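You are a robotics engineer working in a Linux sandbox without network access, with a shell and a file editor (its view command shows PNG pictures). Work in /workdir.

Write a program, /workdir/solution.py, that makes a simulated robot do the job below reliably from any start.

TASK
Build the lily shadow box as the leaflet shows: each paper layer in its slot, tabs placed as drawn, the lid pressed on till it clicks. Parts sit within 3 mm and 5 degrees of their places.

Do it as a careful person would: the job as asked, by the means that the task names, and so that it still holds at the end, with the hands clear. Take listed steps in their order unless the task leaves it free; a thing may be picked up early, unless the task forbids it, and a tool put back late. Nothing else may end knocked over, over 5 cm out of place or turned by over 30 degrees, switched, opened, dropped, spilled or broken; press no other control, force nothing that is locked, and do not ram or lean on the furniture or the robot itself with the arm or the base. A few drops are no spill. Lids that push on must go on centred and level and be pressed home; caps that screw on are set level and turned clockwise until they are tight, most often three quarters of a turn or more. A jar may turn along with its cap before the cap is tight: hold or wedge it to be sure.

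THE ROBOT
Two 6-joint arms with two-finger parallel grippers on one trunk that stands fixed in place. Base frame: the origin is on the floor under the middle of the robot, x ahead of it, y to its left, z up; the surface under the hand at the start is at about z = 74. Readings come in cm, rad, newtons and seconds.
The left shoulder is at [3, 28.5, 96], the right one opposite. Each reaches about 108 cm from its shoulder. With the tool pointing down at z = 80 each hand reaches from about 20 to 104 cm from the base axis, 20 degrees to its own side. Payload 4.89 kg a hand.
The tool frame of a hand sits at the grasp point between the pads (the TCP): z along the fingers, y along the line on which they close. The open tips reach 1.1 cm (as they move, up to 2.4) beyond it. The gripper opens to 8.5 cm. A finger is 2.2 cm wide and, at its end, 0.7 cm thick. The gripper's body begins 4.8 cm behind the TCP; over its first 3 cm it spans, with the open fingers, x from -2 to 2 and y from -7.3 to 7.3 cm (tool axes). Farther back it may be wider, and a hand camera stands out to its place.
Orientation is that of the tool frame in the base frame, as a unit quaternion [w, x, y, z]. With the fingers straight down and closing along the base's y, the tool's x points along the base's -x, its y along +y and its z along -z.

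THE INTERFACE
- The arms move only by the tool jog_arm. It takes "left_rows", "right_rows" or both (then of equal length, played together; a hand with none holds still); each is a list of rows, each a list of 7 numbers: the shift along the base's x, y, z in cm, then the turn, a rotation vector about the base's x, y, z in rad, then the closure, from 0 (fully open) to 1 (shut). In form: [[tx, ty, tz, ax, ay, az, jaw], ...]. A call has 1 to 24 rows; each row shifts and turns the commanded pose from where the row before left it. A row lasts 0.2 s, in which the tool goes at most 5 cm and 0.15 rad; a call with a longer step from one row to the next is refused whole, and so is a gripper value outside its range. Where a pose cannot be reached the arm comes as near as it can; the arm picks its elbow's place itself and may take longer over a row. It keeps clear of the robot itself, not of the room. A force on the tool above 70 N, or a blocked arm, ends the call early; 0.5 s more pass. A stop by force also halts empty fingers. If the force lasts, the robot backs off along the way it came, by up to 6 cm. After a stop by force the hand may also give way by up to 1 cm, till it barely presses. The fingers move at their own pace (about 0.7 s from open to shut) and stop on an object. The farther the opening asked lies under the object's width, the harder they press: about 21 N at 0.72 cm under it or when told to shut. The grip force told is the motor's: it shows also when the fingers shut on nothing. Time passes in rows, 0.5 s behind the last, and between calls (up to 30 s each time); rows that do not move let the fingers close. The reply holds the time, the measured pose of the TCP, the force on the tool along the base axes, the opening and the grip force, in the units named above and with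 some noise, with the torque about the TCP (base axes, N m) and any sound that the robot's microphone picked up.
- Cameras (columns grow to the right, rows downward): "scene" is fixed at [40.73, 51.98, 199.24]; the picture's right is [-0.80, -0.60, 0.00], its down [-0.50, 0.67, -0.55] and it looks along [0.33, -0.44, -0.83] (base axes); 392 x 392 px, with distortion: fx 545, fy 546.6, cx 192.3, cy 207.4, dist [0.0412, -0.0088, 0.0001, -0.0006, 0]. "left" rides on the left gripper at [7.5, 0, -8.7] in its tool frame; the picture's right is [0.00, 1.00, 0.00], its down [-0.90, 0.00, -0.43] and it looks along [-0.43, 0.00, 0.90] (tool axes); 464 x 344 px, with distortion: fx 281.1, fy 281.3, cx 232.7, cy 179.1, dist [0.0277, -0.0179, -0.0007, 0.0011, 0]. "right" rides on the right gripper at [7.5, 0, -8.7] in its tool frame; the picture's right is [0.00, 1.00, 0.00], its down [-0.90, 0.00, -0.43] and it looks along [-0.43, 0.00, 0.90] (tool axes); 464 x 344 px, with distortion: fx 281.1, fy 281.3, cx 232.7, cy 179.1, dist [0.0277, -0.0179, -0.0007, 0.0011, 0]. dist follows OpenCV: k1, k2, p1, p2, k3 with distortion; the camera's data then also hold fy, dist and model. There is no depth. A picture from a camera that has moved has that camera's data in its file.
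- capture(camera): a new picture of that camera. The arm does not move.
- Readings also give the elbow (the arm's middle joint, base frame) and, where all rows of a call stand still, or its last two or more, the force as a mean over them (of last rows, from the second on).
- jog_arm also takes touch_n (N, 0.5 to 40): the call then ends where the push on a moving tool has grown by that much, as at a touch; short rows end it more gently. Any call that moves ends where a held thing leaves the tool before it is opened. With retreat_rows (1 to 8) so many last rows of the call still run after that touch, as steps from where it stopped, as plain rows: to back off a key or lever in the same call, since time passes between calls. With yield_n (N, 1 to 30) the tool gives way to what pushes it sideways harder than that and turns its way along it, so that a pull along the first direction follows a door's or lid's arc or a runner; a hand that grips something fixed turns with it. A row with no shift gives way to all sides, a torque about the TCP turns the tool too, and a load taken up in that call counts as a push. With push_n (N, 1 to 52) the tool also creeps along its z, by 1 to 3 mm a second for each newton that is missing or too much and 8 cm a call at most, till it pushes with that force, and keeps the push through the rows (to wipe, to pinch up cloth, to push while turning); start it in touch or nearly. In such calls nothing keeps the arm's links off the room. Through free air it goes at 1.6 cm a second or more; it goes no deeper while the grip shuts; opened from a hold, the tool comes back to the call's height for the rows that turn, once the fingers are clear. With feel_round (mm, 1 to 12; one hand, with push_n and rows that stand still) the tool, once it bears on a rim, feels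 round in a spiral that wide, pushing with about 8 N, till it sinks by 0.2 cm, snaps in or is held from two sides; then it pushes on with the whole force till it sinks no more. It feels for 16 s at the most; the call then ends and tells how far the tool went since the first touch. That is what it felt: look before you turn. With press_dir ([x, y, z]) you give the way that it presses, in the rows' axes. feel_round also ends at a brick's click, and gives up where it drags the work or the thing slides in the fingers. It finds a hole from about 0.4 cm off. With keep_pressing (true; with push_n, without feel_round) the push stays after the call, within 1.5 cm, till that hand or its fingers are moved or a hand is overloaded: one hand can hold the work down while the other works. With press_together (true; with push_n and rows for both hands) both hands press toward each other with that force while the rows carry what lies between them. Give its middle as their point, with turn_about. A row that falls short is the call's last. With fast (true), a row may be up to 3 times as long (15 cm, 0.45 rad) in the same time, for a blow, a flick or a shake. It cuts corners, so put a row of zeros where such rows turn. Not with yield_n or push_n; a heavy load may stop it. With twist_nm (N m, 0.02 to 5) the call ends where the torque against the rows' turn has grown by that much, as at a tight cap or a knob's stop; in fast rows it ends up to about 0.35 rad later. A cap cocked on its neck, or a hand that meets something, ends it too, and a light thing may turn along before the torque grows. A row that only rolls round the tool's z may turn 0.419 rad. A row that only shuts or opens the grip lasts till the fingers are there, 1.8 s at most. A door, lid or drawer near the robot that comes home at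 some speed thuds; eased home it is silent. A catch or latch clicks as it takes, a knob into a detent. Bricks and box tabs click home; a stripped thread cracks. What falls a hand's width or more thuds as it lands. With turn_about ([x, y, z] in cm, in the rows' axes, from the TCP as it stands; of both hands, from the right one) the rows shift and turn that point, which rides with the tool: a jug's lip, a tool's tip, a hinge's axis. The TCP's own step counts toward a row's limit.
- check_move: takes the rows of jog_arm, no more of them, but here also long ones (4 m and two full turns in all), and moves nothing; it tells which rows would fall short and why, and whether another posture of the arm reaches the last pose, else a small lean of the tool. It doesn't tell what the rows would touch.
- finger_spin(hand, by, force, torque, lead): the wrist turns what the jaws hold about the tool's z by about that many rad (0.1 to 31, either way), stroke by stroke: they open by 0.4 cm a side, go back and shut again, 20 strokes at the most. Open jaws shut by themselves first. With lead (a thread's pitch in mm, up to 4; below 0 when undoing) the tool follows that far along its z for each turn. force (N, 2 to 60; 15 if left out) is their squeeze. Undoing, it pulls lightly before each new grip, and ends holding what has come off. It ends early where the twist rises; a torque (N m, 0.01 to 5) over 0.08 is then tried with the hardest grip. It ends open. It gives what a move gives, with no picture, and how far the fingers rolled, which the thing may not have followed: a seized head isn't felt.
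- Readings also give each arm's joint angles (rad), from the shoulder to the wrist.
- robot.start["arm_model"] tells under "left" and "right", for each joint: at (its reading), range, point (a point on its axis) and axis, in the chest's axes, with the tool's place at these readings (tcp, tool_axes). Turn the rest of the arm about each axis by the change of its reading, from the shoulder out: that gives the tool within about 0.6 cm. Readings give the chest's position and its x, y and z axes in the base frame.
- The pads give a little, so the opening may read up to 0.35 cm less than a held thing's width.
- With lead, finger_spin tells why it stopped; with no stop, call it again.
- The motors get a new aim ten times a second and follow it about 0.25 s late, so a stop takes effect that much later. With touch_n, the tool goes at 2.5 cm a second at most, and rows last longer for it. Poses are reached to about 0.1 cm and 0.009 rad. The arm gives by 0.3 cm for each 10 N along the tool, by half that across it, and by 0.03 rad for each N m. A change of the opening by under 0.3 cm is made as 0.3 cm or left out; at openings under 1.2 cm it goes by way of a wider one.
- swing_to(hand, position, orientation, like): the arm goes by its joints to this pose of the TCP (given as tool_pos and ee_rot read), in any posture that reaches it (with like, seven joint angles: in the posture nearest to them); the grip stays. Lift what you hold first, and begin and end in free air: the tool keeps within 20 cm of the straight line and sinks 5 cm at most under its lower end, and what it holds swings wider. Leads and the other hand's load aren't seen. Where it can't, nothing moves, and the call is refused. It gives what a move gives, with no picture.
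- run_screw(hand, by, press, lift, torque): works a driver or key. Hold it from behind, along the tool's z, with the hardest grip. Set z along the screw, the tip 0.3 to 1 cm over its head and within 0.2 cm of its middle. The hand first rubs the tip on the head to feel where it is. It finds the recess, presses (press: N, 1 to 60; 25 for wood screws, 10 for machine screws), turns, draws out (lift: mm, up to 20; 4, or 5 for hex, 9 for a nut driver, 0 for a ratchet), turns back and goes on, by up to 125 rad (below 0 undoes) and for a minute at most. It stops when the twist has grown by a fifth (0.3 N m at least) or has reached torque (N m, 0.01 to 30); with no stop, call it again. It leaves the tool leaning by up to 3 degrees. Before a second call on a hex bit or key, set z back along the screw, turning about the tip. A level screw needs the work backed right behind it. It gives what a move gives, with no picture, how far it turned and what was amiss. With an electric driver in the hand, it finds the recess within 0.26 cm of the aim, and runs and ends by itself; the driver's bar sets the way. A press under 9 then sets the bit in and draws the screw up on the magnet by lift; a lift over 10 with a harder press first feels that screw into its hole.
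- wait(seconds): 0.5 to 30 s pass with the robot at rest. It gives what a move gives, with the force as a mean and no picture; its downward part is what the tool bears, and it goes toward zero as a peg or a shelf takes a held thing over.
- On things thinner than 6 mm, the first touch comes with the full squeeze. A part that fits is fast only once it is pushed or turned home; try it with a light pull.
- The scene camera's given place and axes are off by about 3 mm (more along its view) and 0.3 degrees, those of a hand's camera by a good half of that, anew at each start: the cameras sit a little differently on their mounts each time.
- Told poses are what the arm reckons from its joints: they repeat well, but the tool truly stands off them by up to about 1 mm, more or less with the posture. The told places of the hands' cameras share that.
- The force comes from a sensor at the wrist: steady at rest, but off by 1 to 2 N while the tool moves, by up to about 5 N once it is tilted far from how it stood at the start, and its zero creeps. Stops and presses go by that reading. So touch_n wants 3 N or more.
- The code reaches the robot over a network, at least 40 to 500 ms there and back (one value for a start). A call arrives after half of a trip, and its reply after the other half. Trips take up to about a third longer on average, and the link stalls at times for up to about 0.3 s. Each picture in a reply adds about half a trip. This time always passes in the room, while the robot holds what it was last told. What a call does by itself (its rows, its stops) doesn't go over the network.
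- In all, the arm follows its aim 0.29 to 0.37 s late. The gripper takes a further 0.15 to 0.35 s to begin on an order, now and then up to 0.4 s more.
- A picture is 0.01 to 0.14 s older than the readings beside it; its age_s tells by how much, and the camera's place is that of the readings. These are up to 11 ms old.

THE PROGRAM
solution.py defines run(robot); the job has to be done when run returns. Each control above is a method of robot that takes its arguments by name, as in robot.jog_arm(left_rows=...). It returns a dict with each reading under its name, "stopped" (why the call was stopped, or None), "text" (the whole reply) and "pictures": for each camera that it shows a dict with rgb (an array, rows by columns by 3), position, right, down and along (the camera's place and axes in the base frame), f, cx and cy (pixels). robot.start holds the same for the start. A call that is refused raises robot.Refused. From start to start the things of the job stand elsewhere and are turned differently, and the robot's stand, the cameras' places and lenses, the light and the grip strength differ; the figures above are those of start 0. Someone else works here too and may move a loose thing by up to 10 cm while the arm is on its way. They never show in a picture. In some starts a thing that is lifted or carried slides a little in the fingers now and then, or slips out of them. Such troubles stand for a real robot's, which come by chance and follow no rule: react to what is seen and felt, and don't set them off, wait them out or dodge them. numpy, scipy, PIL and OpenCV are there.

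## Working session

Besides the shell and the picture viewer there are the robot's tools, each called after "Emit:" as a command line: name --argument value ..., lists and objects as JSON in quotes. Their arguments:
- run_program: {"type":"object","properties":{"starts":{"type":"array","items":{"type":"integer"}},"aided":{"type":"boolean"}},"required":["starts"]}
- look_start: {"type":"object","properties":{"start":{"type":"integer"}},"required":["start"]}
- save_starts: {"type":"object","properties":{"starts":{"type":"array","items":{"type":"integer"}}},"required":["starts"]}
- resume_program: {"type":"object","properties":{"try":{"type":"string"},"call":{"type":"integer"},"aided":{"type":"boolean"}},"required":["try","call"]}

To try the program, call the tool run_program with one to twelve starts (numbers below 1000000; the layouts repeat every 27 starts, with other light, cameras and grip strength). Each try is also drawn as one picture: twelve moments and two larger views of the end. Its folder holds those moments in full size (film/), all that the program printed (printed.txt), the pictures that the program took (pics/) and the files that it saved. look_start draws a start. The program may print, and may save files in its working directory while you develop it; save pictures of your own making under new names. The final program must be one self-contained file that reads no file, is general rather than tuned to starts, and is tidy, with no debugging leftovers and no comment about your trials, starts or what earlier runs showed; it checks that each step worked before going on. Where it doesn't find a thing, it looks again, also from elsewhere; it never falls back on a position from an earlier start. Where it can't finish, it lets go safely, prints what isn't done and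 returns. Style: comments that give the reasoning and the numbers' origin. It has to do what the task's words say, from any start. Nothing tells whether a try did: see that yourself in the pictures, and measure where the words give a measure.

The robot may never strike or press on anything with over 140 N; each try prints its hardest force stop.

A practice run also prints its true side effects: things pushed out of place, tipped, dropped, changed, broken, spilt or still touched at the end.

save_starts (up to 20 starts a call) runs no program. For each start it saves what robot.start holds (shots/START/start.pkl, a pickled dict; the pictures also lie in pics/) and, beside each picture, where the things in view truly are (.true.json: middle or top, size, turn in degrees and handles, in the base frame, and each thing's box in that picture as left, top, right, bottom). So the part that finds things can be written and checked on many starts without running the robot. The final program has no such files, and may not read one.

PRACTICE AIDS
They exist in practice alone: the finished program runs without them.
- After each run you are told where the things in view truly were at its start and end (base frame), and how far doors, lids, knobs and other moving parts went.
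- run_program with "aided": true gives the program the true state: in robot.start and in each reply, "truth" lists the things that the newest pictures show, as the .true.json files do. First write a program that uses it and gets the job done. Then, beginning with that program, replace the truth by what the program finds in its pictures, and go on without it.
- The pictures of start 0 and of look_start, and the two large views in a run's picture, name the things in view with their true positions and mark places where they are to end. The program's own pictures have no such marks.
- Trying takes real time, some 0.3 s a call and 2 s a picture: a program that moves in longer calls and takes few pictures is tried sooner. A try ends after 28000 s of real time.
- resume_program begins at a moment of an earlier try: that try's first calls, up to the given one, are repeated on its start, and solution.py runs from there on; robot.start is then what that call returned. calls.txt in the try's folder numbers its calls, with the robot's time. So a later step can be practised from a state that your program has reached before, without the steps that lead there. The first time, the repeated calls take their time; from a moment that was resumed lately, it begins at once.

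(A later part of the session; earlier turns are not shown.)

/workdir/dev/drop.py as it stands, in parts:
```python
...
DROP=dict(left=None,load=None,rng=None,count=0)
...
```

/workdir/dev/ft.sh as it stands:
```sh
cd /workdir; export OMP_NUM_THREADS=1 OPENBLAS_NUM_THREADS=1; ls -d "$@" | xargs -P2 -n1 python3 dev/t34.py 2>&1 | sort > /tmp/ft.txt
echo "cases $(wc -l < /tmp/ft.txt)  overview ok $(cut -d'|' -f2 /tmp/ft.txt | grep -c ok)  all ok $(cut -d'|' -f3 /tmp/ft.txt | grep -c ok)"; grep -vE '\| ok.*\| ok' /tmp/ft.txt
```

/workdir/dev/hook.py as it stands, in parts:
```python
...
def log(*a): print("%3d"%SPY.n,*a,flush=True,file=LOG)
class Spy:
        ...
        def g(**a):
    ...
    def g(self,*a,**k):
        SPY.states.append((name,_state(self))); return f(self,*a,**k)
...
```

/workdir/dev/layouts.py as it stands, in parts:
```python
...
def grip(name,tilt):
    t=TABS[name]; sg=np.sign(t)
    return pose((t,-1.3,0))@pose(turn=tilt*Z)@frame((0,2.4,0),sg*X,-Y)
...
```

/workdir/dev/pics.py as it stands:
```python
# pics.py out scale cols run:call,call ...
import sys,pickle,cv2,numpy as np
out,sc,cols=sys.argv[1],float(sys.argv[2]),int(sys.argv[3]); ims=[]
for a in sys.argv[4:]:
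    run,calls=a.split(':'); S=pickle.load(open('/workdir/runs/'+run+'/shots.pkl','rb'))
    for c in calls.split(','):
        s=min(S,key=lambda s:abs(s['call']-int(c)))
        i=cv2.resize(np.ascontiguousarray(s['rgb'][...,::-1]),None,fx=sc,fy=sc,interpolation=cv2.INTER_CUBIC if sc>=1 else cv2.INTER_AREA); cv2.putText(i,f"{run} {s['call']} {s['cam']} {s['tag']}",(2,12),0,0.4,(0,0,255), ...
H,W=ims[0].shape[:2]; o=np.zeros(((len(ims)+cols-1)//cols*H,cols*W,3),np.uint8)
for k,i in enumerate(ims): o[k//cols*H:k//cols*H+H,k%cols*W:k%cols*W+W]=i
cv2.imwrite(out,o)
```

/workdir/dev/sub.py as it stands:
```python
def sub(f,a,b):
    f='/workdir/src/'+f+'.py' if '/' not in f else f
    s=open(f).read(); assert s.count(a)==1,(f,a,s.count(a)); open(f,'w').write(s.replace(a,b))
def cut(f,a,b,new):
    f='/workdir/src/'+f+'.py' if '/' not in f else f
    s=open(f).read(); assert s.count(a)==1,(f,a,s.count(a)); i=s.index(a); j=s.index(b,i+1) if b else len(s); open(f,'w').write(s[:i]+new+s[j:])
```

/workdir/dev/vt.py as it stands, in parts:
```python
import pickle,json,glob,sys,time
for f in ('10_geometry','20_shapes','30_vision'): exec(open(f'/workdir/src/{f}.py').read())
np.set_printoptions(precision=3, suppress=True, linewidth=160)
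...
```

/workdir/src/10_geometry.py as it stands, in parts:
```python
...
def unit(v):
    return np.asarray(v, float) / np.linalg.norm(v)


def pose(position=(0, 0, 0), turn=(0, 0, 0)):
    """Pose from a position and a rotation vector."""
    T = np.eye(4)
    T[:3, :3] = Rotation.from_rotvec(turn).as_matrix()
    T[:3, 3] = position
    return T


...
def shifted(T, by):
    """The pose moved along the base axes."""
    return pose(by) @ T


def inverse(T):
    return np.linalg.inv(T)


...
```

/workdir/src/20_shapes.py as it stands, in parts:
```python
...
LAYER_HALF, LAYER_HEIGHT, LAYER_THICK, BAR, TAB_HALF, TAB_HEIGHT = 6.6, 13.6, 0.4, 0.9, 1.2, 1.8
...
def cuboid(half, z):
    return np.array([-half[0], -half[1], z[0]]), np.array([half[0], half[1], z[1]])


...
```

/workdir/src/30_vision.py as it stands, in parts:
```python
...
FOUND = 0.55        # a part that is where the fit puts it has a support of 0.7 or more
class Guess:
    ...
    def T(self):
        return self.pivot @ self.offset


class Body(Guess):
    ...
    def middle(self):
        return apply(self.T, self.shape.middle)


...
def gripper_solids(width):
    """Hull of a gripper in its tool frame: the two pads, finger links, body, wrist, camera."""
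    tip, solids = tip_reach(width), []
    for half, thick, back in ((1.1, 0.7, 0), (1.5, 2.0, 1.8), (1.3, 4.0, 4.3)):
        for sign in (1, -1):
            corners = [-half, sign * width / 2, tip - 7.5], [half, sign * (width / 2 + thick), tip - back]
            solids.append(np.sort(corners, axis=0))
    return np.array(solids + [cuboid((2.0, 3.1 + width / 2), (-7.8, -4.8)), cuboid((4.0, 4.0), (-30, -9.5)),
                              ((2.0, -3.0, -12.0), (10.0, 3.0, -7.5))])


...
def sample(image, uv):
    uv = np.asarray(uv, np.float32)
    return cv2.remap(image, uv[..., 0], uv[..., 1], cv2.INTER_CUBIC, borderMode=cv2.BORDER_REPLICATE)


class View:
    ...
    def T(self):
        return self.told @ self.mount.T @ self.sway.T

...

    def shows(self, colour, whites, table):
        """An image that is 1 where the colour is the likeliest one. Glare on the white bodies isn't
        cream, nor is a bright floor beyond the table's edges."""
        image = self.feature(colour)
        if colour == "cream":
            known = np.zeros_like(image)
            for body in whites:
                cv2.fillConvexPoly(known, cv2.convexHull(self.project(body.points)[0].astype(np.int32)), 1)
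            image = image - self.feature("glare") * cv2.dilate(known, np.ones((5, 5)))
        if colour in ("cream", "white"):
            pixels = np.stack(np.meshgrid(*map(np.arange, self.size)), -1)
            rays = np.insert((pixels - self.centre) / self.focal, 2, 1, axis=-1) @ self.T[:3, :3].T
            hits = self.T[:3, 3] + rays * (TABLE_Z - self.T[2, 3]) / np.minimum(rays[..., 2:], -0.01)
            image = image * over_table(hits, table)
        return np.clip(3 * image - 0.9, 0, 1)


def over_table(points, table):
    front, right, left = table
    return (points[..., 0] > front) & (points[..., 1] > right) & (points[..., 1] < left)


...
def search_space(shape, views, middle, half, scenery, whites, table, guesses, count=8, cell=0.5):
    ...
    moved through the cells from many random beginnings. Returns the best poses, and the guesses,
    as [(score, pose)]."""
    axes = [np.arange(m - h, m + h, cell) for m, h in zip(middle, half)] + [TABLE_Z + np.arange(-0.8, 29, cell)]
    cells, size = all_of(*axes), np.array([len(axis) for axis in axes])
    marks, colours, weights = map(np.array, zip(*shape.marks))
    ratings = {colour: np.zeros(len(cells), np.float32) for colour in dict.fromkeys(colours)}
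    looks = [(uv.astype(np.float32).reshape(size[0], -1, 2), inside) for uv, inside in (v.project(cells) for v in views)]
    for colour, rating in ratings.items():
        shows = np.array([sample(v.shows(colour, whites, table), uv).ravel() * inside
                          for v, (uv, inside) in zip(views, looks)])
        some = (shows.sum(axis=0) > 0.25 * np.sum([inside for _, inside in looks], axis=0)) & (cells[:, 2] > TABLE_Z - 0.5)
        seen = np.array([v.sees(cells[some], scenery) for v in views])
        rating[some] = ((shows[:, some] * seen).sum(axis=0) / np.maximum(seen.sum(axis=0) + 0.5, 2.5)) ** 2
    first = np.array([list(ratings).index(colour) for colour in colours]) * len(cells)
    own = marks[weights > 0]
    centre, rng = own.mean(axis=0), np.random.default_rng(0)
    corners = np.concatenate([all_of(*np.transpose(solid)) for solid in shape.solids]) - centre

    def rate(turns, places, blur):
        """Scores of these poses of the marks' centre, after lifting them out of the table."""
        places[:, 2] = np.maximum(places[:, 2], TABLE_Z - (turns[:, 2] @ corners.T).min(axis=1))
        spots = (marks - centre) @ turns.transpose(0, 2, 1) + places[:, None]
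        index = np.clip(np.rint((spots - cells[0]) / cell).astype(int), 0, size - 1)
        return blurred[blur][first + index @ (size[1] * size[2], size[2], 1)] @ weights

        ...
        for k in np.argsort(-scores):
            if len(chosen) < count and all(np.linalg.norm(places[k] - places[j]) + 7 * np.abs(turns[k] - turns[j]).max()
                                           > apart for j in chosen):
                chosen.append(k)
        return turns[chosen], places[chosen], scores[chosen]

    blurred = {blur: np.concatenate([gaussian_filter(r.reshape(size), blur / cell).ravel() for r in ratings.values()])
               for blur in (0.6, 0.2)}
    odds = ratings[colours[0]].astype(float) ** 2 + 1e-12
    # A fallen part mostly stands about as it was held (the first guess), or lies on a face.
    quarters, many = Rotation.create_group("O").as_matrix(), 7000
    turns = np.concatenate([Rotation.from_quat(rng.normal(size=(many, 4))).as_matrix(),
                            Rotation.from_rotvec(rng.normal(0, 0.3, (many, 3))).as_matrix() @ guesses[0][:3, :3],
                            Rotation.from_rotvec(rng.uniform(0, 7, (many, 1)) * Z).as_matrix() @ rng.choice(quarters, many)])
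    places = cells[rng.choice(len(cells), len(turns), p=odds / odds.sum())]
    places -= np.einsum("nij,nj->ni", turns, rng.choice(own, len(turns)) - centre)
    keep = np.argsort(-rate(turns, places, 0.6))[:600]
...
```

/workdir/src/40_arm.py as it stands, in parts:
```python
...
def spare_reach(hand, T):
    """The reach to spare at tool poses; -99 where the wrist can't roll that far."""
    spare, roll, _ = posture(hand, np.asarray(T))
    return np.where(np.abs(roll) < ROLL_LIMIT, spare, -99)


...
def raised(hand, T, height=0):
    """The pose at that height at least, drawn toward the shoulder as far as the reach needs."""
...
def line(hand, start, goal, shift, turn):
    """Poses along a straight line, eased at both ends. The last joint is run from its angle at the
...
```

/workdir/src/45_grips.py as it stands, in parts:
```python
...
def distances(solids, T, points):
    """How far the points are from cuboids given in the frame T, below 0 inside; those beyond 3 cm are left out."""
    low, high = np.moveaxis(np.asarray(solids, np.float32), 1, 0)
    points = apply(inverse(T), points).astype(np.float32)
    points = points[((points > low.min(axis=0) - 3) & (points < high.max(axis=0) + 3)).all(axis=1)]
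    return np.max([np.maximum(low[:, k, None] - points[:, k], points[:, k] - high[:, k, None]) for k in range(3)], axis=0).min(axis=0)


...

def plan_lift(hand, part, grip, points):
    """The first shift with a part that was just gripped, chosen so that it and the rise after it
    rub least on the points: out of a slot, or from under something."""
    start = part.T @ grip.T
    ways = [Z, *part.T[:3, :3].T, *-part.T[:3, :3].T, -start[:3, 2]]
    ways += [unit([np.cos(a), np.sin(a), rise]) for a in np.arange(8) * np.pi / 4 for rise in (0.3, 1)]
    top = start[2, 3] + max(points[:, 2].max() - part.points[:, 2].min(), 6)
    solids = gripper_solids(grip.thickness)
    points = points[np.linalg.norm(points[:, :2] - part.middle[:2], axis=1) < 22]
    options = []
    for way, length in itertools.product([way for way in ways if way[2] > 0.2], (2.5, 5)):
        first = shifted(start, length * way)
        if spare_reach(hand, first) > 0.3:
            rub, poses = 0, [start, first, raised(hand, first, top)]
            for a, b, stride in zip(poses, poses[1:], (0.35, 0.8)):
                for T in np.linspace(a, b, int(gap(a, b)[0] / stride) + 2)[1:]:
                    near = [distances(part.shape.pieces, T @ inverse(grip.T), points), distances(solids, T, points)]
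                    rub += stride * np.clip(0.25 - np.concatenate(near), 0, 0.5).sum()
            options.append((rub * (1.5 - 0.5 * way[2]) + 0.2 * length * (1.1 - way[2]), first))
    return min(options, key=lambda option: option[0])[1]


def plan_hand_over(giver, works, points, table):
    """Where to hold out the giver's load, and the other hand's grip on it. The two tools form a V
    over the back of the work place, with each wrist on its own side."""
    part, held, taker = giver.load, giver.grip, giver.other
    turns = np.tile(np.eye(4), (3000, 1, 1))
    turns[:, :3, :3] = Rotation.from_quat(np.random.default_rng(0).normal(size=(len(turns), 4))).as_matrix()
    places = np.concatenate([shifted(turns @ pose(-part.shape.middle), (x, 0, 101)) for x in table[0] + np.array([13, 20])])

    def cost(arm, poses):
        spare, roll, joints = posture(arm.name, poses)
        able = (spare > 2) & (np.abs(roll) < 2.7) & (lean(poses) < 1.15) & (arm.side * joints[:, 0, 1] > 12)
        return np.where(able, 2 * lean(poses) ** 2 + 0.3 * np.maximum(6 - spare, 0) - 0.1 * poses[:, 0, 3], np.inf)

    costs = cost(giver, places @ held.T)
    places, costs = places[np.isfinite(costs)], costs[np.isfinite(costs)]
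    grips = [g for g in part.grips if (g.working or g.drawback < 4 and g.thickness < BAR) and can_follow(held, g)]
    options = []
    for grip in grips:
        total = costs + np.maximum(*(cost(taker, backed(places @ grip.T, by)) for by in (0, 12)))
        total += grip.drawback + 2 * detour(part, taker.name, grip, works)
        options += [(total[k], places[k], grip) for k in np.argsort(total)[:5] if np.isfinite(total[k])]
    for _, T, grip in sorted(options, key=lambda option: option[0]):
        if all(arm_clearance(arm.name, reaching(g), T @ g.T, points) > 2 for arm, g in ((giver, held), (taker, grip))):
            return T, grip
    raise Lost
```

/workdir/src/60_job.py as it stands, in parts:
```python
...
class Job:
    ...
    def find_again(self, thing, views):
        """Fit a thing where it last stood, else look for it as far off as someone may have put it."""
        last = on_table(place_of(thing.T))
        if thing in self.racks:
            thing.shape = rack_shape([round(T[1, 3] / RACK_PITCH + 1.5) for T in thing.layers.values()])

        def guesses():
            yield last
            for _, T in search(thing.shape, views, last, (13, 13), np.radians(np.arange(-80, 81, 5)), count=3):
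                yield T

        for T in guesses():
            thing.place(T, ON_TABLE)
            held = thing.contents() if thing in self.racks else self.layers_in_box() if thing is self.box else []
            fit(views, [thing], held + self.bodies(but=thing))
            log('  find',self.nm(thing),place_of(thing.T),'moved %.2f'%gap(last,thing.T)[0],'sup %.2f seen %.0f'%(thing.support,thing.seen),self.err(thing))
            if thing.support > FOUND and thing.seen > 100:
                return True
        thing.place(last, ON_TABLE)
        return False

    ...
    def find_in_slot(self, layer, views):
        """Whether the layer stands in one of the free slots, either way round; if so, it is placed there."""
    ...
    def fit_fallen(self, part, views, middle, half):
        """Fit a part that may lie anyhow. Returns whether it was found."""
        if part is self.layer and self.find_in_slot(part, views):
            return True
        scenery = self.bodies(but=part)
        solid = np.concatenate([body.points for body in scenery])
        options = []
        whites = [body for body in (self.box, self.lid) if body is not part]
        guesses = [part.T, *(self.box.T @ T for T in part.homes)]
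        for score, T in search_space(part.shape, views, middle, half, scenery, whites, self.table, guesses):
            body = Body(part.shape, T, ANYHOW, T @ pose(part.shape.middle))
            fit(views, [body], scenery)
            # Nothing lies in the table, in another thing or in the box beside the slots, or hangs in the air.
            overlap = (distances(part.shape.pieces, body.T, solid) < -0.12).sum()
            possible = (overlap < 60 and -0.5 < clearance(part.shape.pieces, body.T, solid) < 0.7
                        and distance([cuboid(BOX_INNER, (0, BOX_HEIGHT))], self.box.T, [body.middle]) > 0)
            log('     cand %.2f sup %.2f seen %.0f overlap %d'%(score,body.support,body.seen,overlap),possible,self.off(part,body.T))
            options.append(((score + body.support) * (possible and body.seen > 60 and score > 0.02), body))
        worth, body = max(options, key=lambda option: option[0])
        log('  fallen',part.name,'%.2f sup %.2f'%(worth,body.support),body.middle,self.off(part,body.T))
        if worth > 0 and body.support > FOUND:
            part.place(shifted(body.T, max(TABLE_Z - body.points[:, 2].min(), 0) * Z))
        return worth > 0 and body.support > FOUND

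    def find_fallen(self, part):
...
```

```bash
cd /workdir; cat > dev/sum.sh <<'EOF'
for d in "$@"; do echo "=== $d"; grep -E "LOST|DROP|FAILED|NO GRIP|rake|fallen|pick |hand over|set down|sideways|stopped|go: no|reach|TRUTH (shadow box \[|rack)|in slot\? [a-z]* [0-9]* 0.[2-9]|home\? [a-z]* (-|0.[012])" $d/log.txt | sed -E 's/ +/ /g; s/([0-9]\.[0-9])[0-9]+/\1/g; s/\[ /[/g; s/ \]/]/g' | awk '$2=="fallen"{f=$0; next} {if(f)print f; f=""; print} END{if(f)print f}' | cut -c1-125; done
EOF
sh dev/sum.sh runs/019_start0 runs/019_start4 runs/019_start12 runs/019_start14
```

```text
=== runs/019_start0
 11 pick lid right thick 1.4 drawback 0.0 [0. 0. 6.2] lean 0.0
 21 set down lid [71. -54. 80.2]
 24 TEST DROP lid [68.3 -12.9 84.5] width 0.0
 25 LOST lid [68.3 -12.9 84.5]
 51 fallen lid 2.2 sup 0.9 [68.6 -13.4 76.9] ERR [0.0 -0.0 0.0] tilt 0/0
 51 pick lid right thick 1.4 drawback 0.0 [0. 0. 6.2] lean 0.0
 59 set down lid [71. -54. 80.2]
 82 TRUTH shadow box [85.3, -9.5, 80.4] -> [66.3, -12.3, 80.4] -90.0 0
143 TEST DROP blue [71. 6.3 100.6] width 0.0
144 LOST blue [71. 6.3 100.6]
171 fallen blue 1.8 sup 0.9 [71.0 7.1 81.7] ERR [0.0 0.0 0.1] tilt 2/2
171 pick blue left thick 0.4 drawback 0.0 [1.1 1.1 0.] lean 0.0
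195 not sideways True
217 TEST DROP teal [82.3 9.5 102.8] width 0.0
218 LOST teal [82.3 9.5 102.8]
244 fallen teal 1.5 sup 0.9 [82.5 8.2 81.5] ERR [0.0 0.1 -0.0] tilt 3/3
244 pick teal left thick 0.4 drawback 0.0 [-1.7 1.1 0.] lean 0.0
255 TRUTH rack left [73.8, 7.3, 75.1] -> [72.1, 7.3, 75.1] -85.0 0
260 not sideways True
284 TEST DROP pink [85.8 -34.6 91.5] width 0.0
285 LOST pink [85.8 -34.6 91.5]
311 fallen pink 1.5 sup 0.8 [84.4 -38.4 81.8] ERR [0.0 -0.0 0.2] tilt 3/3
311 pick pink right thick 0.4 drawback 0.0 [-4.5 1.1 0.] lean 0.0
320 [stopped: stopped in row 5 (right hand): the held thing left the tool; the commanded pose is now the measured one]
321 LOST pink [85.4 -33.9 92.7]
347 fallen pink 1.4 sup 0.8 [84.3 -38.4 81.8] ERR [0.0 -0.0 0.2] tilt 5/4
347 pick pink right thick 0.4 drawback 0.0 [-4.5 1.1 0.] lean 0.0
390 TEST DROP red [63.7 3.0 100.6] width 0.0
391 LOST red [63.7 3.0 100.6]
454 fallen red 0.4 sup 0.3 [111.1 -4.5 82.0] ERR [46.0 -11.9 81.8] tilt 82/90
=== runs/019_start4
 11 pick lid right thick 1.4 drawback 0.0 [0. 0. 6.2] lean 0.0
 22 TEST DROP lid [73.1 -4.1 82.9] width 0.0
 23 LOST lid [73.1 -4.1 82.9]
 49 fallen lid 2.3 sup 1.0 [73.0 -4.1 77.0] ERR [-0.1 -0.1 0.1] tilt 0/0
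 49 pick lid right thick 1.4 drawback 0.0 [0. 0. 6.2] lean 0.0
 57 set down lid [82.5 -44. 80.2]
 80 TRUTH shadow box [88.8, 2.2, 80.4] -> [73.2, 2.0, 80.4] 90.0 0
114 TEST DROP cream [66.4 -24.9 105.2] width 0.0
115 LOST cream [66.4 -24.9 105.2]
141 fallen cream 1.7 sup 0.9 [69.3 -19.6 81.6] ERR [-0.1 -0.0 0.0] tilt 7/7
141 pick cream right thick 0.4 drawback 2.0 [-3.3 -1. 0.] lean 0.1
149 hand over [78.5 0. 101.] lean 0.8 0.8 to 0.4 2.0 False
165 hand over [78.5 0. 101.] lean 0.4 0.8 to 0.4 0.8 True
221 TEST DROP blue [79.3 23.6 105.1] width 0.0
222 LOST blue [79.3 23.6 105.1]
248 fallen blue 2.0 sup 0.9 [81.6 24.0 77.8] ERR [-0.0 -0.0 0.1] tilt 65/66
248 pick blue left thick 0.9 drawback 3.0 [-6.1 -4.7 2.2] lean 0.4
256 PICK FAILED 2.6
278 fallen blue 2.0 sup 0.9 [81.6 24.0 77.8] ERR [-0.1 -0.0 0.1] tilt 65/66
278 pick blue left thick 0.9 drawback 4.3 [6.1 -4.8 1.9] lean 0.1
286 hand over [78.5 0. 101.] lean 0.5 0.4 to 0.4 0.8 True
292 TRUTH rack left [83.4, 26.6, 75.1] -> [84.2, 25.7, 75.1] -91.0 0
346 TRUTH rack left [84.2, 25.7, 75.1] -> [81.9, 25.7, 75.1] -91.0 0
360 TEST DROP teal [89.6 26.8 104.5] width 0.0
361 LOST teal [89.6 26.8 104.5]
387 fallen teal 1.9 sup 0.9 [93.8 25.3 75.8] ERR [0.0 -0.0 0.0] tilt 104/104
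387 pick teal left thick 0.9 drawback 3.8 [-6.1 -5.3 2.4] lean 0.0
395 hand over [78.5 0. 101.] lean 0.7 1.0 to 0.4 1.0 True
398 TEST DROP teal [94.8 28.1 91.6] width 0.0
399 LOST teal [94.8 28.1 91.6]
425 fallen teal 1.8 sup 0.8 [91.4 22.1 76.4] ERR [-0.0 -0.0 0.1] tilt 92/92
425 pick teal left thick 0.9 drawback 3.8 [-6.1 -5.3 2.4] lean 0.2
434 hand over [78.5 0. 101.] lean 0.7 1.0 to 0.4 1.0 True
487 TEST DROP pink [75.8 -21.1 97.9] width 0.0
488 LOST pink [75.8 -21.1 97.9]
514 fallen pink 1.5 sup 0.9 [76.4 -25.5 82.3] ERR [-0.0 0.0 0.0] tilt 7/7
514 pick pink right thick 0.4 drawback 0.0 [-4.5 1.1 0.] lean 0.1
526 TEST DROP pink [75.3 -22.0 102.2] width 0.0
527 LOST pink [75.3 -22.0 102.2]
553 fallen pink 1.5 sup 0.9 [76.2 -25.3 82.3] ERR [-0.0 0.0 0.0] tilt 7/8
553 pick pink right thick 0.4 drawback 0.0 [-4.5 1.1 0.] lean 0.1
722 fallen green 0.4 sup 0.4 [48.5 14.5 81.9] ERR [12.4 14.6 81.7] tilt 80/90
=== runs/019_start12
 11 pick lid right thick 1.4 drawback 0.0 [0. 0. 6.2] lean 0.0
 21 set down lid [77.5 -46. 80.2]
 24 TEST DROP lid [73.0 -4.5 94.6] width 0.0
 25 LOST lid [73.0 -4.5 94.6]
 51 fallen lid 2.3 sup 1.0 [72.3 -4.8 77.0] ERR [-0.2 0.0 0.1] tilt 0/0
 51 pick lid right thick 1.4 drawback 0.0 [0. 0. 6.2] lean 0.0
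 60 set down lid [77.5 -46. 80.2]
 84 TRUTH shadow box [96.5, -7.7, 80.4] -> [72.4, 0.1, 80.4] -90.0 0
117 TEST DROP cream [73.2 -25.8 104.6] width 0.0
118 LOST cream [73.2 -25.8 104.6]
144 fallen cream 1.5 sup 0.9 [66.3 -23.5 74.7] ERR [1.6 -0.2 0.3] tilt 84/97
144 pick cream right thick 2.4 drawback 3.8 [4.2 -0.9 2.3] lean 0.3
151 PICK FAILED 4.2
173 fallen cream 1.5 sup 0.9 [66.3 -23.5 74.7] ERR [1.6 -0.2 0.3] tilt 84/97
173 NO GRIP, rakes 0
192 fallen cream 1.5 sup 0.9 [66.3 -23.5 74.7] ERR [1.6 -0.2 0.3] tilt 84/97
192 NO GRIP, rakes 0
211 fallen cream 1.5 sup 0.9 [66.3 -23.5 74.7] ERR [1.6 -0.2 0.3] tilt 84/97
211 NO GRIP, rakes 0
230 fallen cream 1.5 sup 0.9 [66.3 -23.5 74.7] ERR [1.6 -0.2 0.3] tilt 84/97
230 NO GRIP, rakes 0
249 fallen cream 1.5 sup 0.9 [66.3 -23.5 74.7] ERR [1.6 -0.2 0.3] tilt 84/97
249 NO GRIP, rakes 0
268 fallen cream 1.5 sup 0.9 [66.3 -23.5 74.7] ERR [1.6 -0.2 0.3] tilt 84/97
268 NO GRIP, rakes 1
268 rake right [68.5 -20.0 77.5] [6.0 5.2 0.] lean 0.7
274 raked [74.5 -14.8 77.5] [-1.9 0.7 -0.4]
296 fallen cream 1.5 sup 0.9 [66.4 -23.5 74.6] ERR [1.6 -0.2 0.2] tilt 84/96
296 pick cream right thick 2.4 drawback 3.8 [4.2 -0.9 -2.3] lean 0.3
303 PICK FAILED 4.2
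325 fallen cream 1.5 sup 0.9 [66.4 -23.5 74.7] ERR [1.6 -0.2 0.3] tilt 84/96
=== runs/019_start14
 11 pick lid left thick 1.4 drawback 0.0 [0. 0. 6.2] lean 0.0
 21 set down lid [72.5 46. 80.2]
 43 TRUTH shadow box [91.9, 4.0, 80.4] -> [72.4, 2.1, 80.4] -90.0 0
 73 TEST DROP cream [76.0 -27.9 102.9] width 0.0
 74 LOST cream [76.0 -27.9 102.9]
100 fallen cream 1.4 sup 0.8 [74.1 -24.8 82.4] ERR [-0.0 -0.0 0.1] tilt 7/7
100 pick cream right thick 0.4 drawback 0.0 [3.9 1.1 0.] lean 0.1
142 TEST DROP blue [74.1 6.6 105.3] width 0.0
143 LOST blue [74.1 6.6 105.3]
162 in slot? blue 5 0.4 ERR [0.4 -0.3 -7.7] tilt 0/51
170 in slot? blue 5 0.2 ERR [0.4 -0.3 -7.7] tilt 0/51
170 pick blue left thick 0.4 drawback 0.0 [1.1 1.1 0.] lean 0.0
178 PICK FAILED 2.2
191 in slot? blue 3 0.6 ERR [0.7 -0.2 -7.8] tilt 0/49
199 in slot? blue 3 0.4 ERR [0.7 -0.2 -7.8] tilt 0/49
199 pick blue left thick 0.4 drawback 1.0 [1.1 1.1 0.] lean 0.0
206 PICK FAILED 2.2
219 in slot? blue 6 0.6 ERR [-1.4 -0.1 -7.8] tilt 0/48
227 in slot? blue 1 0.3 ERR [1.2 -0.1 -7.8] tilt 0/48
227 pick blue left thick 0.4 drawback 0.0 [1.1 1.1 0.] lean 0.0
232 PICK FAILED 2.1
245 in slot? blue 9 0.3 ERR [-3.6 -0.0 -7.6] tilt 0/52
253 in slot? blue 9 0.3 ERR [-3.6 -0.0 -7.6] tilt 0/52
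253 pick blue left thick 0.4 drawback 1.0 [1.1 1.1 0.] lean 0.0
263 PICK FAILED 2.2
276 in slot? blue 8 0.3 ERR [-3.6 -0.0 -7.6] tilt 0/52
284 in slot? blue 9 0.3 ERR [-3.6 -0.0 -7.6] tilt 0/52
284 pick blue left thick 0.4 drawback 0.0 [1.1 1.1 0.] lean 0.0
289 PICK FAILED 2.2
302 in slot? blue 9 0.3 ERR [-3.6 0.0 -7.6] tilt 0/52
310 in slot? blue 7 0.2 ERR [-2.7 0. -7.6] tilt 0/52
310 pick blue left thick 0.4 drawback 0.0 [1.1 1.1 0.] lean 0.0
315 PICK FAILED 2.2
328 in slot? blue 8 0.3 ERR [-3.6 -0.0 -7.6] tilt 0/52
336 in slot? blue 9 0.3 ERR [-3.6 -0.0 -7.6] tilt 0/52
336 pick blue left thick 0.4 drawback 1.0 [1.1 1.1 0.] lean 0.0
340 PICK FAILED 2.2
353 in slot? blue 9 0.3 ERR [-3.6 -0.0 -7.6] tilt 0/52
361 in slot? blue 9 0.3 ERR [-3.6 -0.0 -7.6] tilt 0/52
361 pick blue left thick 0.4 drawback 1.0 [1.1 1.1 0.] lean 0.0
365 PICK FAILED 2.1
378 in slot? blue 8 0.3 ERR [-3.6 -0.0 -7.6] tilt 0/52
386 in slot? blue 9 0.3 ERR [-3.6 -0.0 -7.6] tilt 0/52
```

```bash
cd /workdir; sh dev/sum.sh runs/019_start13 | tail -32; echo; grep -E "^(6[3-5][0-9]) " runs/019_start4/log.txt | head -20 | cut -c1-140; sh dev/sum.sh runs/019_start9 runs/019_start10 runs/019_start15 | grep -cE "LOST"; sh dev/sum.sh runs/019_start9 runs/019_start10 runs/019_start15 | grep -E "===|FAILED|GRIP|rake|set down|stopped|go: no|reach|home|slot"
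```

```text
204 TEST DROP teal [75.6 8.9 105.8] width 0.0
205 LOST teal [75.6 8.9 105.8]
231 fallen teal 1.8 sup 0.8 [77.7 16.2 75.6] ERR [0.1 0.0 -0.0] tilt 77/77
231 pick teal left thick 0.9 drawback 2.5 [6.1 -4.7 1.7] lean 0.2
240 hand over [78.5 0. 101.] lean 0.9 0.6 to 0.4 0.0 True
448 pick lid right thick 1.4 drawback 0.0 [0. 0. 6.2] lean 0.0
460 PICK FAILED 3.2
483 fallen lid 2.1 sup 1.0 [78.9 -11.3 76.9] ERR [0.0 0.0 0.0] tilt 0/0
483 pick lid right thick 6.0 drawback 4.2 [0. 1.2 5.8] lean 1.1
492 hand over [78.5 0. 101.] lean 1.0 0.9 to 0.3 2.0 False
495 TEST DROP lid [79. -12.6 96.2] width 0.0
496 LOST lid [79. -12.6 96.2]
523 fallen lid 2.1 sup 0.9 [79.0 -10.6 76.9] ERR [0.0 -0.0 0.0] tilt 0/0
523 pick lid right thick 6.0 drawback 4.2 [0. -1.2 5.8] lean 1.1
532 hand over [78.5 0. 101.] lean 1.0 0.9 to 0.3 2.0 False
552 set down lid [92.3 42.7 80.5]
581 fallen lid 1.5 sup 1.0 [86.6 48.1 77.1] ERR [8.1 48.0 -24.0] tilt 180/125
581 pick lid left thick 0.3 drawback 2.0 [-2.6 -4.6 -0.7] lean 0.0
592 set down lid [86.5 53.2 80.5]
622 fallen lid 1.5 sup 0.9 [86.4 47.9 77.1] ERR [7.9 47.8 -24.0] tilt 180/125
622 pick lid left thick 0.3 drawback 2.0 [-2.6 -4.6 -0.7] lean 0.0
633 set down lid [86.5 53.2 80.5]
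663 fallen lid 1.6 sup 1.0 [86.4 48.0 77.1] ERR [0.0 0.0 0.2] tilt 180/180
663 pick lid left thick 0.3 drawback 2.0 [2.6 4.6 -0.7] lean 0.0
674 set down lid [86.5 53.2 80.5]
703 fallen lid 1.5 sup 1.0 [86.5 47.9 77.1] ERR [0.1 -0.0 0.2] tilt 180/180
703 pick lid left thick 0.3 drawback 2.0 [2.6 4.6 -0.7] lean 0.0
713 set down lid [86.5 53.2 80.5]
742 fallen lid 1.5 sup 0.9 [86.4 47.9 77.1] ERR [-0.0 -0.0 0.2] tilt 180/180
742 pick lid left thick 0.3 drawback 2.0 [-2.6 -4.6 -0.7] lean 0.0
753 set down lid [86.5 53.2 80.5]
783 fallen lid 1.5 sup 0.9 [86.3 47.8 77.1] ERR [-0.0 -0.0 0.2] tilt 180/180

631   sight yellow 0 0.97 ['0.94'] [ 0.27 -0.   -0.29  0.   -0.    0.  ] ERR [0.02 0.07 0.07] tilt 1/1
635   sight yellow 0 0.92 ['0.96'] [-0.01 -0.   -0.    0.   -0.    0.  ] ERR [-0.05  0.07  0.03] tilt 1/1
635     off [ 0.05 12.46  0.11]
636     off [-0.05 12.35  0.06]
637     entered [-0.   10.22  0.07] [1.2 0.3 0. ]
639   sight yellow 0 0.93 ['0.96'] [ 0.01 -0.    0.07 -0.    0.    0.  ] ERR [-0.04  0.05  0.04] tilt 0/0
641     down [-0.02  0.05  0.13] [ 0.8 -1.2  3.5]
648   find shadow box [73.16  2.04  1.57] moved 0.03 sup 0.99 seen 1517 err [-0.04  0.04  0.1 ]
648   home? yellow 0.74 ERR [-0.09  0.05 -0.  ] tilt 0/0
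655   find rack left [81.63 25.35 -1.58] moved 0.88 sup 0.91 seen 528 err [-0.17 -0.45  0.33]
19
=== runs/019_start9
 20 set down lid [72.5 52. 80.2]
 58 set down lid [72.5 52. 80.2]
148 PICK FAILED 4.2
290 [stopped: stopped in row 4 (left hand): the held thing left the tool; the commanded pose is now the measured one]
=== runs/019_start10
 20 [stopped: stopped in row 6 (right hand): the held thing left the tool; the commanded pose is now the measured one]
 55 set down lid [66.5 -22. 80.2]
 75 set down lid [72.5 -54. 80.2]
148 home? cream 0.2 ERR [-0.0 -0.1 0.0] tilt 0/0
522 [stopped: stopped in row 5 (right hand): the held thing left the tool; the commanded pose is now the measured one]
=== runs/019_start15
 20 set down lid [72.5 -44. 80.2]
 21 [stopped: stopped in row 10 (right hand): the held thing left the tool; the commanded pose is now the measured one]
 56 set down lid [72.5 -44. 80.2]
106 [stopped: stopped in row 4 (right hand): the held thing left the tool; the commanded pose is now the measured one]
```

```bash
cd /workdir; python3 dev/pics.py view/a.png 1 3 019_start12:140,144 019_start14:164,166,168,170
```

```text
(no output)
```

View /workdir/view/a.png

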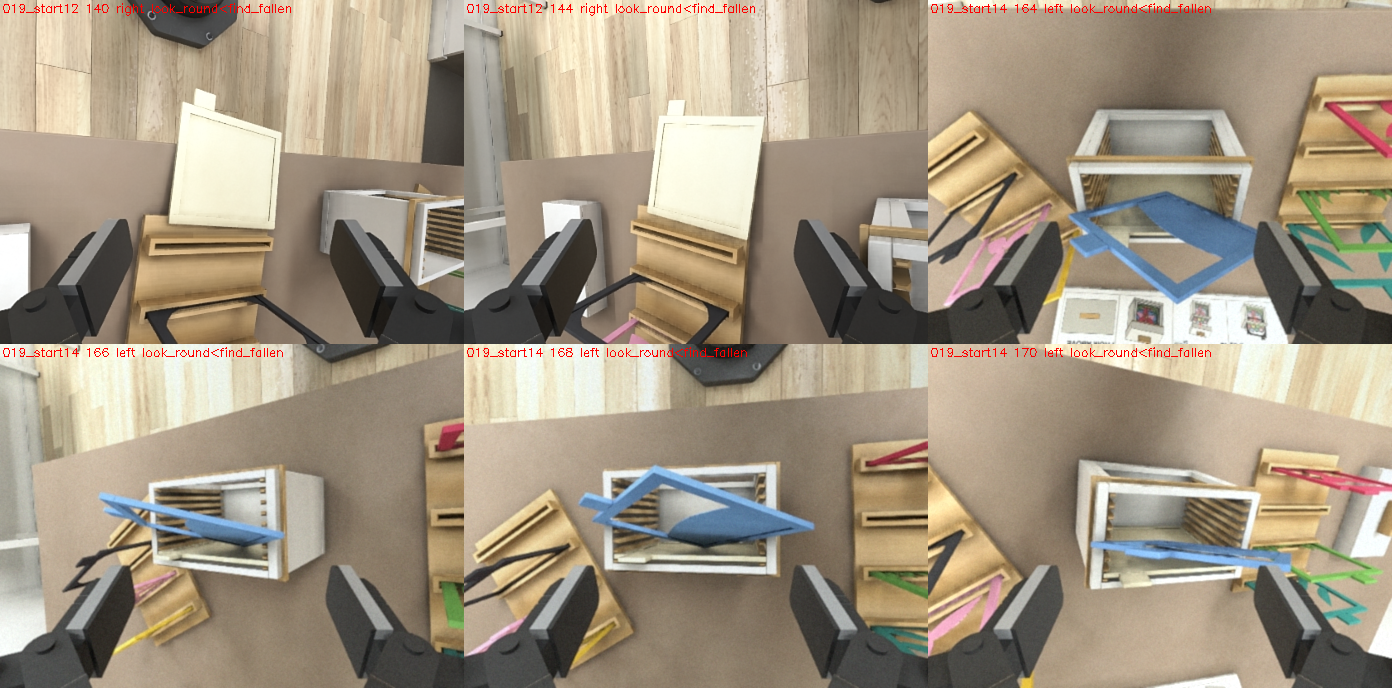

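```bash
cd /workdir; awk '$1>=648 && $1<=690' runs/019_start4/log.txt | grep -v cand | cut -c1-160 | head -20; awk '$1>=425 && $1<=462' runs/019_start13/log.txt | grep -v cand | cut -c1-160| tail -6;  python3 dev/pics.py view/a.png 1 3 019_start4:648,655,659 019_start13:454,477,481; grep -E "^ ?6(5[4-9]|6[0-4])" runs/019_start4/calls.txt | cut -c1-150
```

```text
648   find shadow box [73.16  2.04  1.57] moved 0.03 sup 0.99 seen 1517 err [-0.04  0.04  0.1 ]
648   home? yellow 0.74 ERR [-0.09  0.05 -0.  ] tilt 0/0
655   find rack left [81.63 25.35 -1.58] moved 0.88 sup 0.91 seen 528 err [-0.17 -0.45  0.33]
678   find shadow box [73.15  1.98  1.57] moved 0.06 sup 0.98 seen 2668 err [-0.05 -0.02  0.15]
678   find rack right [ 73.84 -26.04  -1.39] moved 0.71 sup 0.73 seen 883 err [ 0.14 -0.24  0.09]
678   find rack left [82.11 25.68 -1.58] moved 0.59 sup 0.76 seen 722 err [ 0.31 -0.12  0.23]
678   in slot? green 1 0.00 ERR [39.3   2.09 81.59] tilt 0/90
678   fallen green 0.00 sup 0.14 [87.11 17.83 88.64] ERR [51.01 17.93 88.44] tilt 70/90
686   in slot? green 1 0.00 ERR [39.3   2.09 81.59] tilt 0/90
686   fallen green 0.00 sup 0.09 [87.25 17.64 88.56] ERR [51.15 17.74 88.36] tilt 71/90
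441     down [ 0.02 -0.02  0.05] [ 0.  -0.8  1.6]
448   find shadow box [73.16  1.81  1.56] moved 0.08 sup 0.99 seen 1545 err [ 0.06  0.01 -0.37]
448   home? black 0.81 ERR [ 0.11 -0.01 -0.01] tilt 0/0
448   pick lid right thick 1.4 drawback 0.0 [0.   0.   6.29] lean 0.00
453   confirm lid 1.00 447 [ 0.08 -0.03 -0.06 -0.   -0.    0.  ] ERR [ 0.04 -0.1   0.04] tilt 0/0
460   PICK FAILED 3.2
654 1339.9 s jog_arm
655 1340.0 s capture
656 1343.1 s jog_arm
657 1344.2 s jog_arm
658 1345.7 s jog_arm
659 1346.8 s jog_arm
660 1348.5 s jog_arm
661 1349.7 s jog_arm
662 1351.3 s jog_arm
663 1352.9 s wait
664 1354.7 s jog_arm
```

View /workdir/view/a.png

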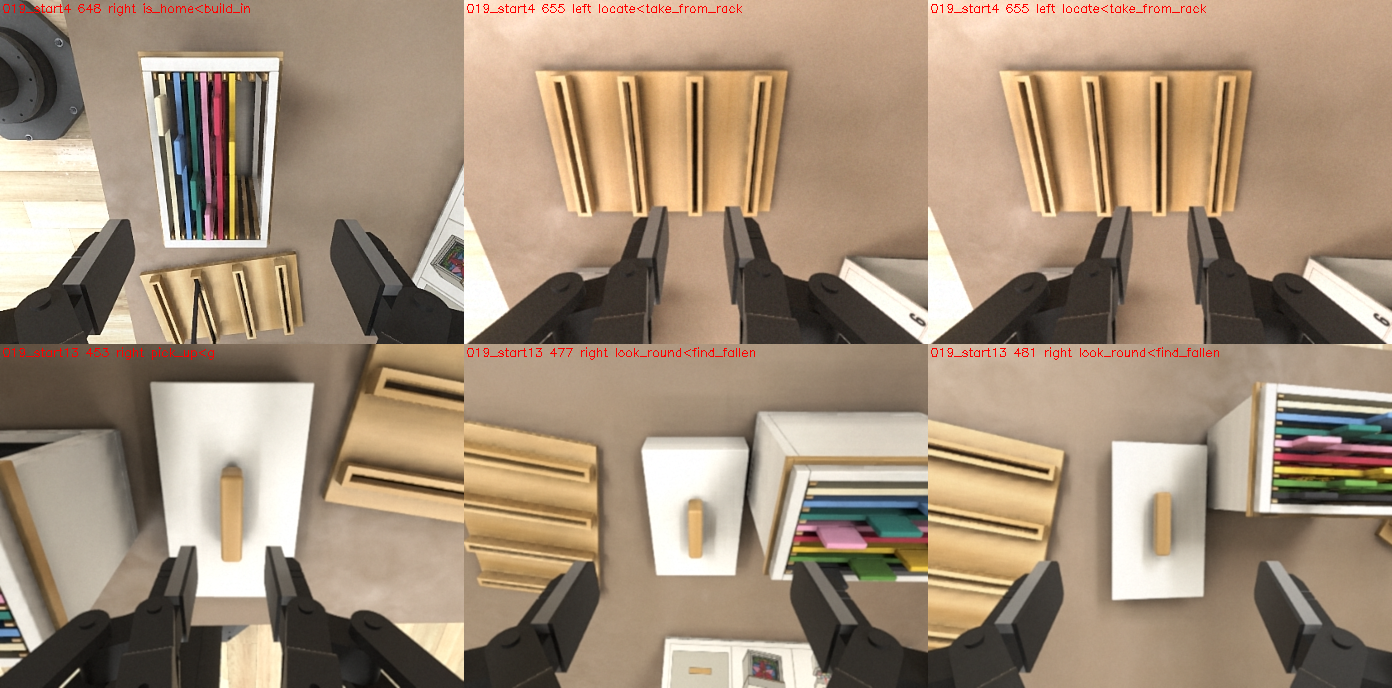

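```bash
cd /workdir; awk '$1>=278 && $1<=300' runs/019_start4/log.txt | grep -v cand | cut -c1-150 | tail -9; python3 dev/pics.py view/a.png 1 3 019_start4:244,276,283,292,293,346
```

```text
278   in slot? blue 13 0.00 ERR [ -5.41 -22.1    4.08] tilt 0/66
278   fallen blue 2.04 sup 0.94 [81.6  24.09 77.82] ERR [-0.1  -0.01  0.12] tilt 65/66
278   pick blue left thick 0.9 drawback 4.3 [ 6.15 -4.87  1.9 ] lean 0.17
282   confirm blue 0.98 490 [ 0.03  0.04  0.02  0.    0.   -0.  ] ERR [-0.08 -0.05  0.15] tilt 65/66
285   lift [ 2.48 -2.53  3.68] 0.87
286   hand over [ 78.5   0.  101. ] lean 0.55 0.44 to 0.4 0.8 True
292       TRUTH red paper layer [74.9, 27.3, 81.6] -> [75.6, 25.9, 81.6] -91.0 4
292       TRUTH rack left [83.4, 26.6, 75.1] -> [84.2, 25.7, 75.1] -91.0 0
293   sight blue 0 0.95 [] [-0.08 -0.02 -0.14  0.    0.01 -0.  ] ERR [-0.1   0.02  0.03] tilt 28/28
```

View /workdir/view/a.png

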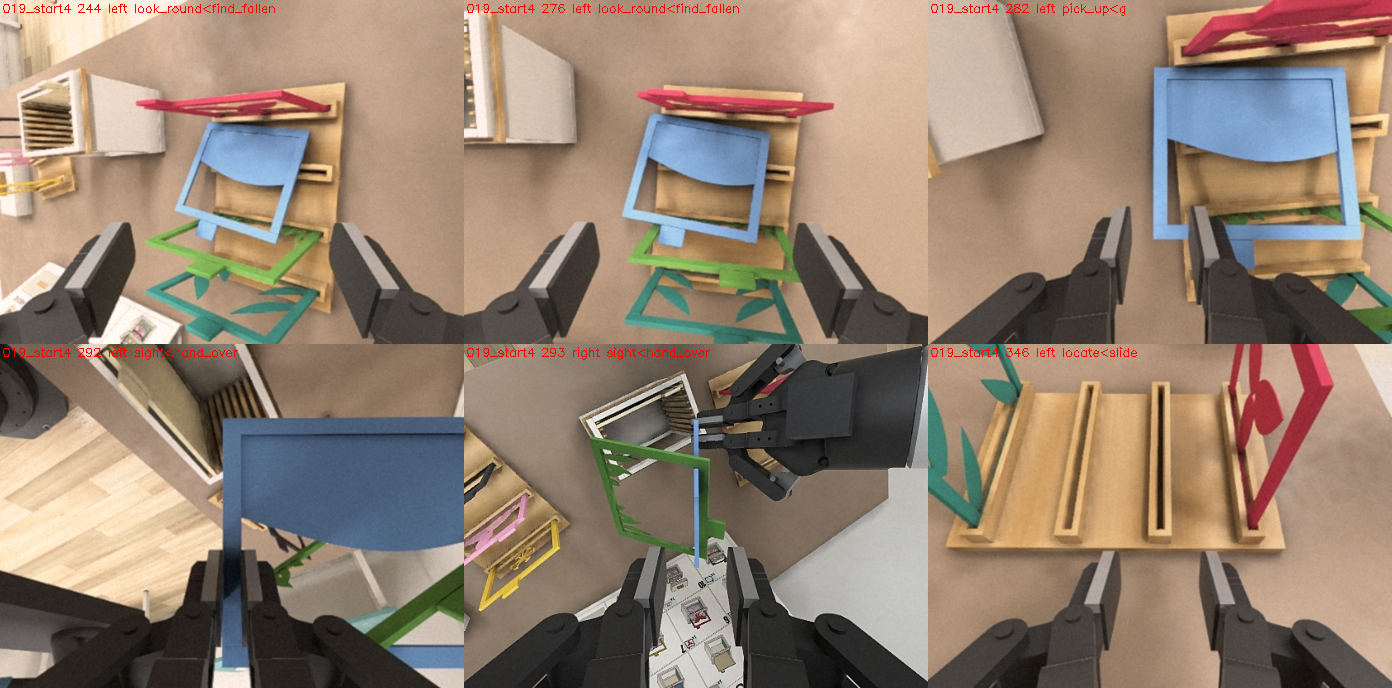

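```bash
cd /workdir; cat > /tmp/e7.py <<'EOF'
exec(open('/workdir/dev/sub.py').read())
# gripper hull
sub('30_vision','''    return np.array(solids + [cuboid((2.0, 3.1 + width / 2), (-7.8, -4.8)), cuboid((4.0, 4.0), (-30, -9.5)),
                              ((2.0, -3.0, -12.0), (10.0, 3.0, -7.5))])''',
'''    return np.array(solids + [cuboid((2.0, 5.3 + width / 4), (-6.3, -4.8)), cuboid((2.0, 6.4 + width / 9), (-10.3, -6.3)),
                              cuboid((4.0, 4.0), (-30, -7.8)), ((2.0, -3.0, -12.0), (10.0, 3.0, -7.5))])''')
sub('30_vision','the two pads, finger links, body, wrist, camera.','the two pads, finger links, knuckles, body, camera.')
# floor
sub('30_vision','''    def shows(self, colour, whites, table):
        """An image that is 1 where the colour is the likeliest one. Glare on the white bodies isn't
        cream, nor is a bright floor beyond the table's edges."""''','''    def shows(self, colour, whites):
        """An image that is 1 where the colour is the likeliest one. Glare on the white bodies isn't cream."""''')
cut('30_vision','''        if colour in ("cream", "white"):''','''        return np.clip(3 * image''','')
sub('30_vision','''        shows = np.array([sample(v.shows(colour, whites, table), uv).ravel() * inside
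                          for v, (uv, inside) in zip(views, looks)])''','''        shows = np.array([sample(v.shows(colour, whites), uv).ravel() * inside for v, (uv, inside) in zip(views, looks)])''')
sub('30_vision','''        return blurred[blur][first + index @ (size[1] * size[2], size[2], 1)] @ weights''',
'''        return blurred[blur][first + index @ (size[1] * size[2], size[2], 1)] @ weights * over_table(places, table)''')
sub('30_vision','''    odds = ratings[colours[0]].astype(float) ** 2 + 1e-12''','''    odds = ratings[colours[0]].astype(float) ** 2 * over_table(cells, table) + 1e-12     # a bright floor looks cream''')
# general finder first, slots after
sub('60_job','''        if part is self.layer and self.find_in_slot(part, views):
            return True
''','')
sub('60_job','''        return worth > 0 and body.support > FOUND
''','''            return True
        return part is self.layer and self.find_in_slot(part, views)
''')
# lift
cut('45_grips','def plan_lift(hand','def plan_hand_over','''def plan_lift(hand, part, grip, points):
    """The first move with a part that was just gripped: out of a slot, from under something or, by a
    swing about its lowest edge, out of another layer's window. It rubs little on the points, and the
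    rise after it hooks none."""
    start, solids = part.T @ grip.T, gripper_solids(grip.thickness)
    top = start[2, 3] + max(points[:, 2].max() - part.points[:, 2].min(), 6)
    points = points[np.linalg.norm(points[:, :2] - part.middle[:2], axis=1) < 22]
    foot = part.points[part.points[:, 2] < part.points[:, 2].min() + 0.3].mean(axis=0)
    axis = unit(np.cross(part.middle - foot, Z) + 1e-6 * X)
    ways = [Z, *part.T[:3, :3].T, *-part.T[:3, :3].T, -start[:3, 2]]
    ways += [unit([np.cos(a), np.sin(a), rise]) for a in np.arange(8) * np.pi / 4 for rise in (0.3, 1)]

    def rub(a, b, stride, margin):
        near = [distances(cuboids, T @ offset, points) for T in line(hand, a, b, stride, stride / 8)
                for cuboids, offset in ((part.shape.pieces, inverse(grip.T)), (solids, np.eye(4)))]
        return stride * (np.clip(margin - np.concatenate(near), 0, margin + 0.2) ** 2).sum()

    least, choice = np.inf, shifted(start, 2.5 * Z)
    for swing, length, way in itertools.product((0, 0.3, 0.6), (2.5, 5, 1), [way for way in ways if way[2] > 0.2]):
        first = pose(foot + length * way, swing * axis) @ shifted(start, -foot)
        cost = 0.1 * abs(length - 2.5) + 0.2 * (1 - way[2]) + swing
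        if cost < least and spare_reach(hand, first) > 0.3:
            cost += rub(first, raised(hand, first, top), 0.6, 0.7)
            if cost < least:
                cost += 8 * rub(start, first, 0.35, 0.15)
                least, choice = min((least, choice), (cost, first), key=lambda option: option[0])
    return choice


''')
sub('45_grips','''(g.working or g.drawback < 4 and g.thickness < BAR) and can_follow''','''g.drawback < 4 and g.thickness != BAR and can_follow''')
EOF
python3 /tmp/e7.py; grep -n "g.drawback < 4" src/45_grips.py; sh dev/ft.sh runs/017_* runs/018_* runs/019_*
```

```text
234:    grips = [g for g in part.grips if g.drawback < 4 and g.thickness != BAR and can_follow(held, g)]
cases 75  overview ok 66  all ok 68
017_start19 423 green  tilt   0 | WRONG e 8.4 tilt  17 0.96 sup 0.65 1.5s | ok    e 0.1 tilt   0 0.00 sup 0.81 2.5s
018_start4 226 teal   tilt  21 | ok    e 0.4 tilt  22 1.07 sup 0.77 1.3s | WRONG e 0.6 tilt  21 1.13 sup 0.83 2.3s
018_start5  81 cream  tilt   7 | WRONG e 1.5 tilt 173 1.33 sup 0.91 1.6s | ok    e 0.2 tilt   6 1.44 sup 0.90 3.7s
018_start6 357 green  tilt   0 | WRONG e 2.4 tilt 153 1.03 sup 0.67 1.5s | WRONG e 2.2 tilt 164 0.96 sup 0.72 2.3s
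018_start8 300 teal   tilt  79 | WRONG e 4.1 tilt   0 0.00 sup 0.77 1.6s | miss  e 3.8 tilt   0 0.00 sup 0.78 2.6s
019_start0 398 red    tilt  90 | miss  e 81.4 tilt   0 0.00 sup 0.47 1.3s | miss  e 81.4 tilt   0 0.00 sup 0.40 1.9s
019_start10 223 teal   tilt  22 | WRONG e 0.6 tilt  85 0.92 sup 0.69 1.4s | ok    e 0.3 tilt  21 1.10 sup 0.82 2.4s
019_start10 728 black  tilt  17 | miss  e 41.1 tilt   0 0.00 sup 0.34 1.5s | miss  e 41.1 tilt   0 0.00 sup 0.42 2.7s
019_start12 124 cream  tilt  97 | WRONG e 0.6 tilt  95 1.67 sup 0.99 1.9s | WRONG e 1.8 tilt  83 1.81 sup 0.91 4.2s
019_start4 666 green  tilt  90 | miss  e 98.1 tilt   0 0.00 sup 0.14 1.2s | miss  e 98.1 tilt   0 0.00 sup 0.09 2.2s
```

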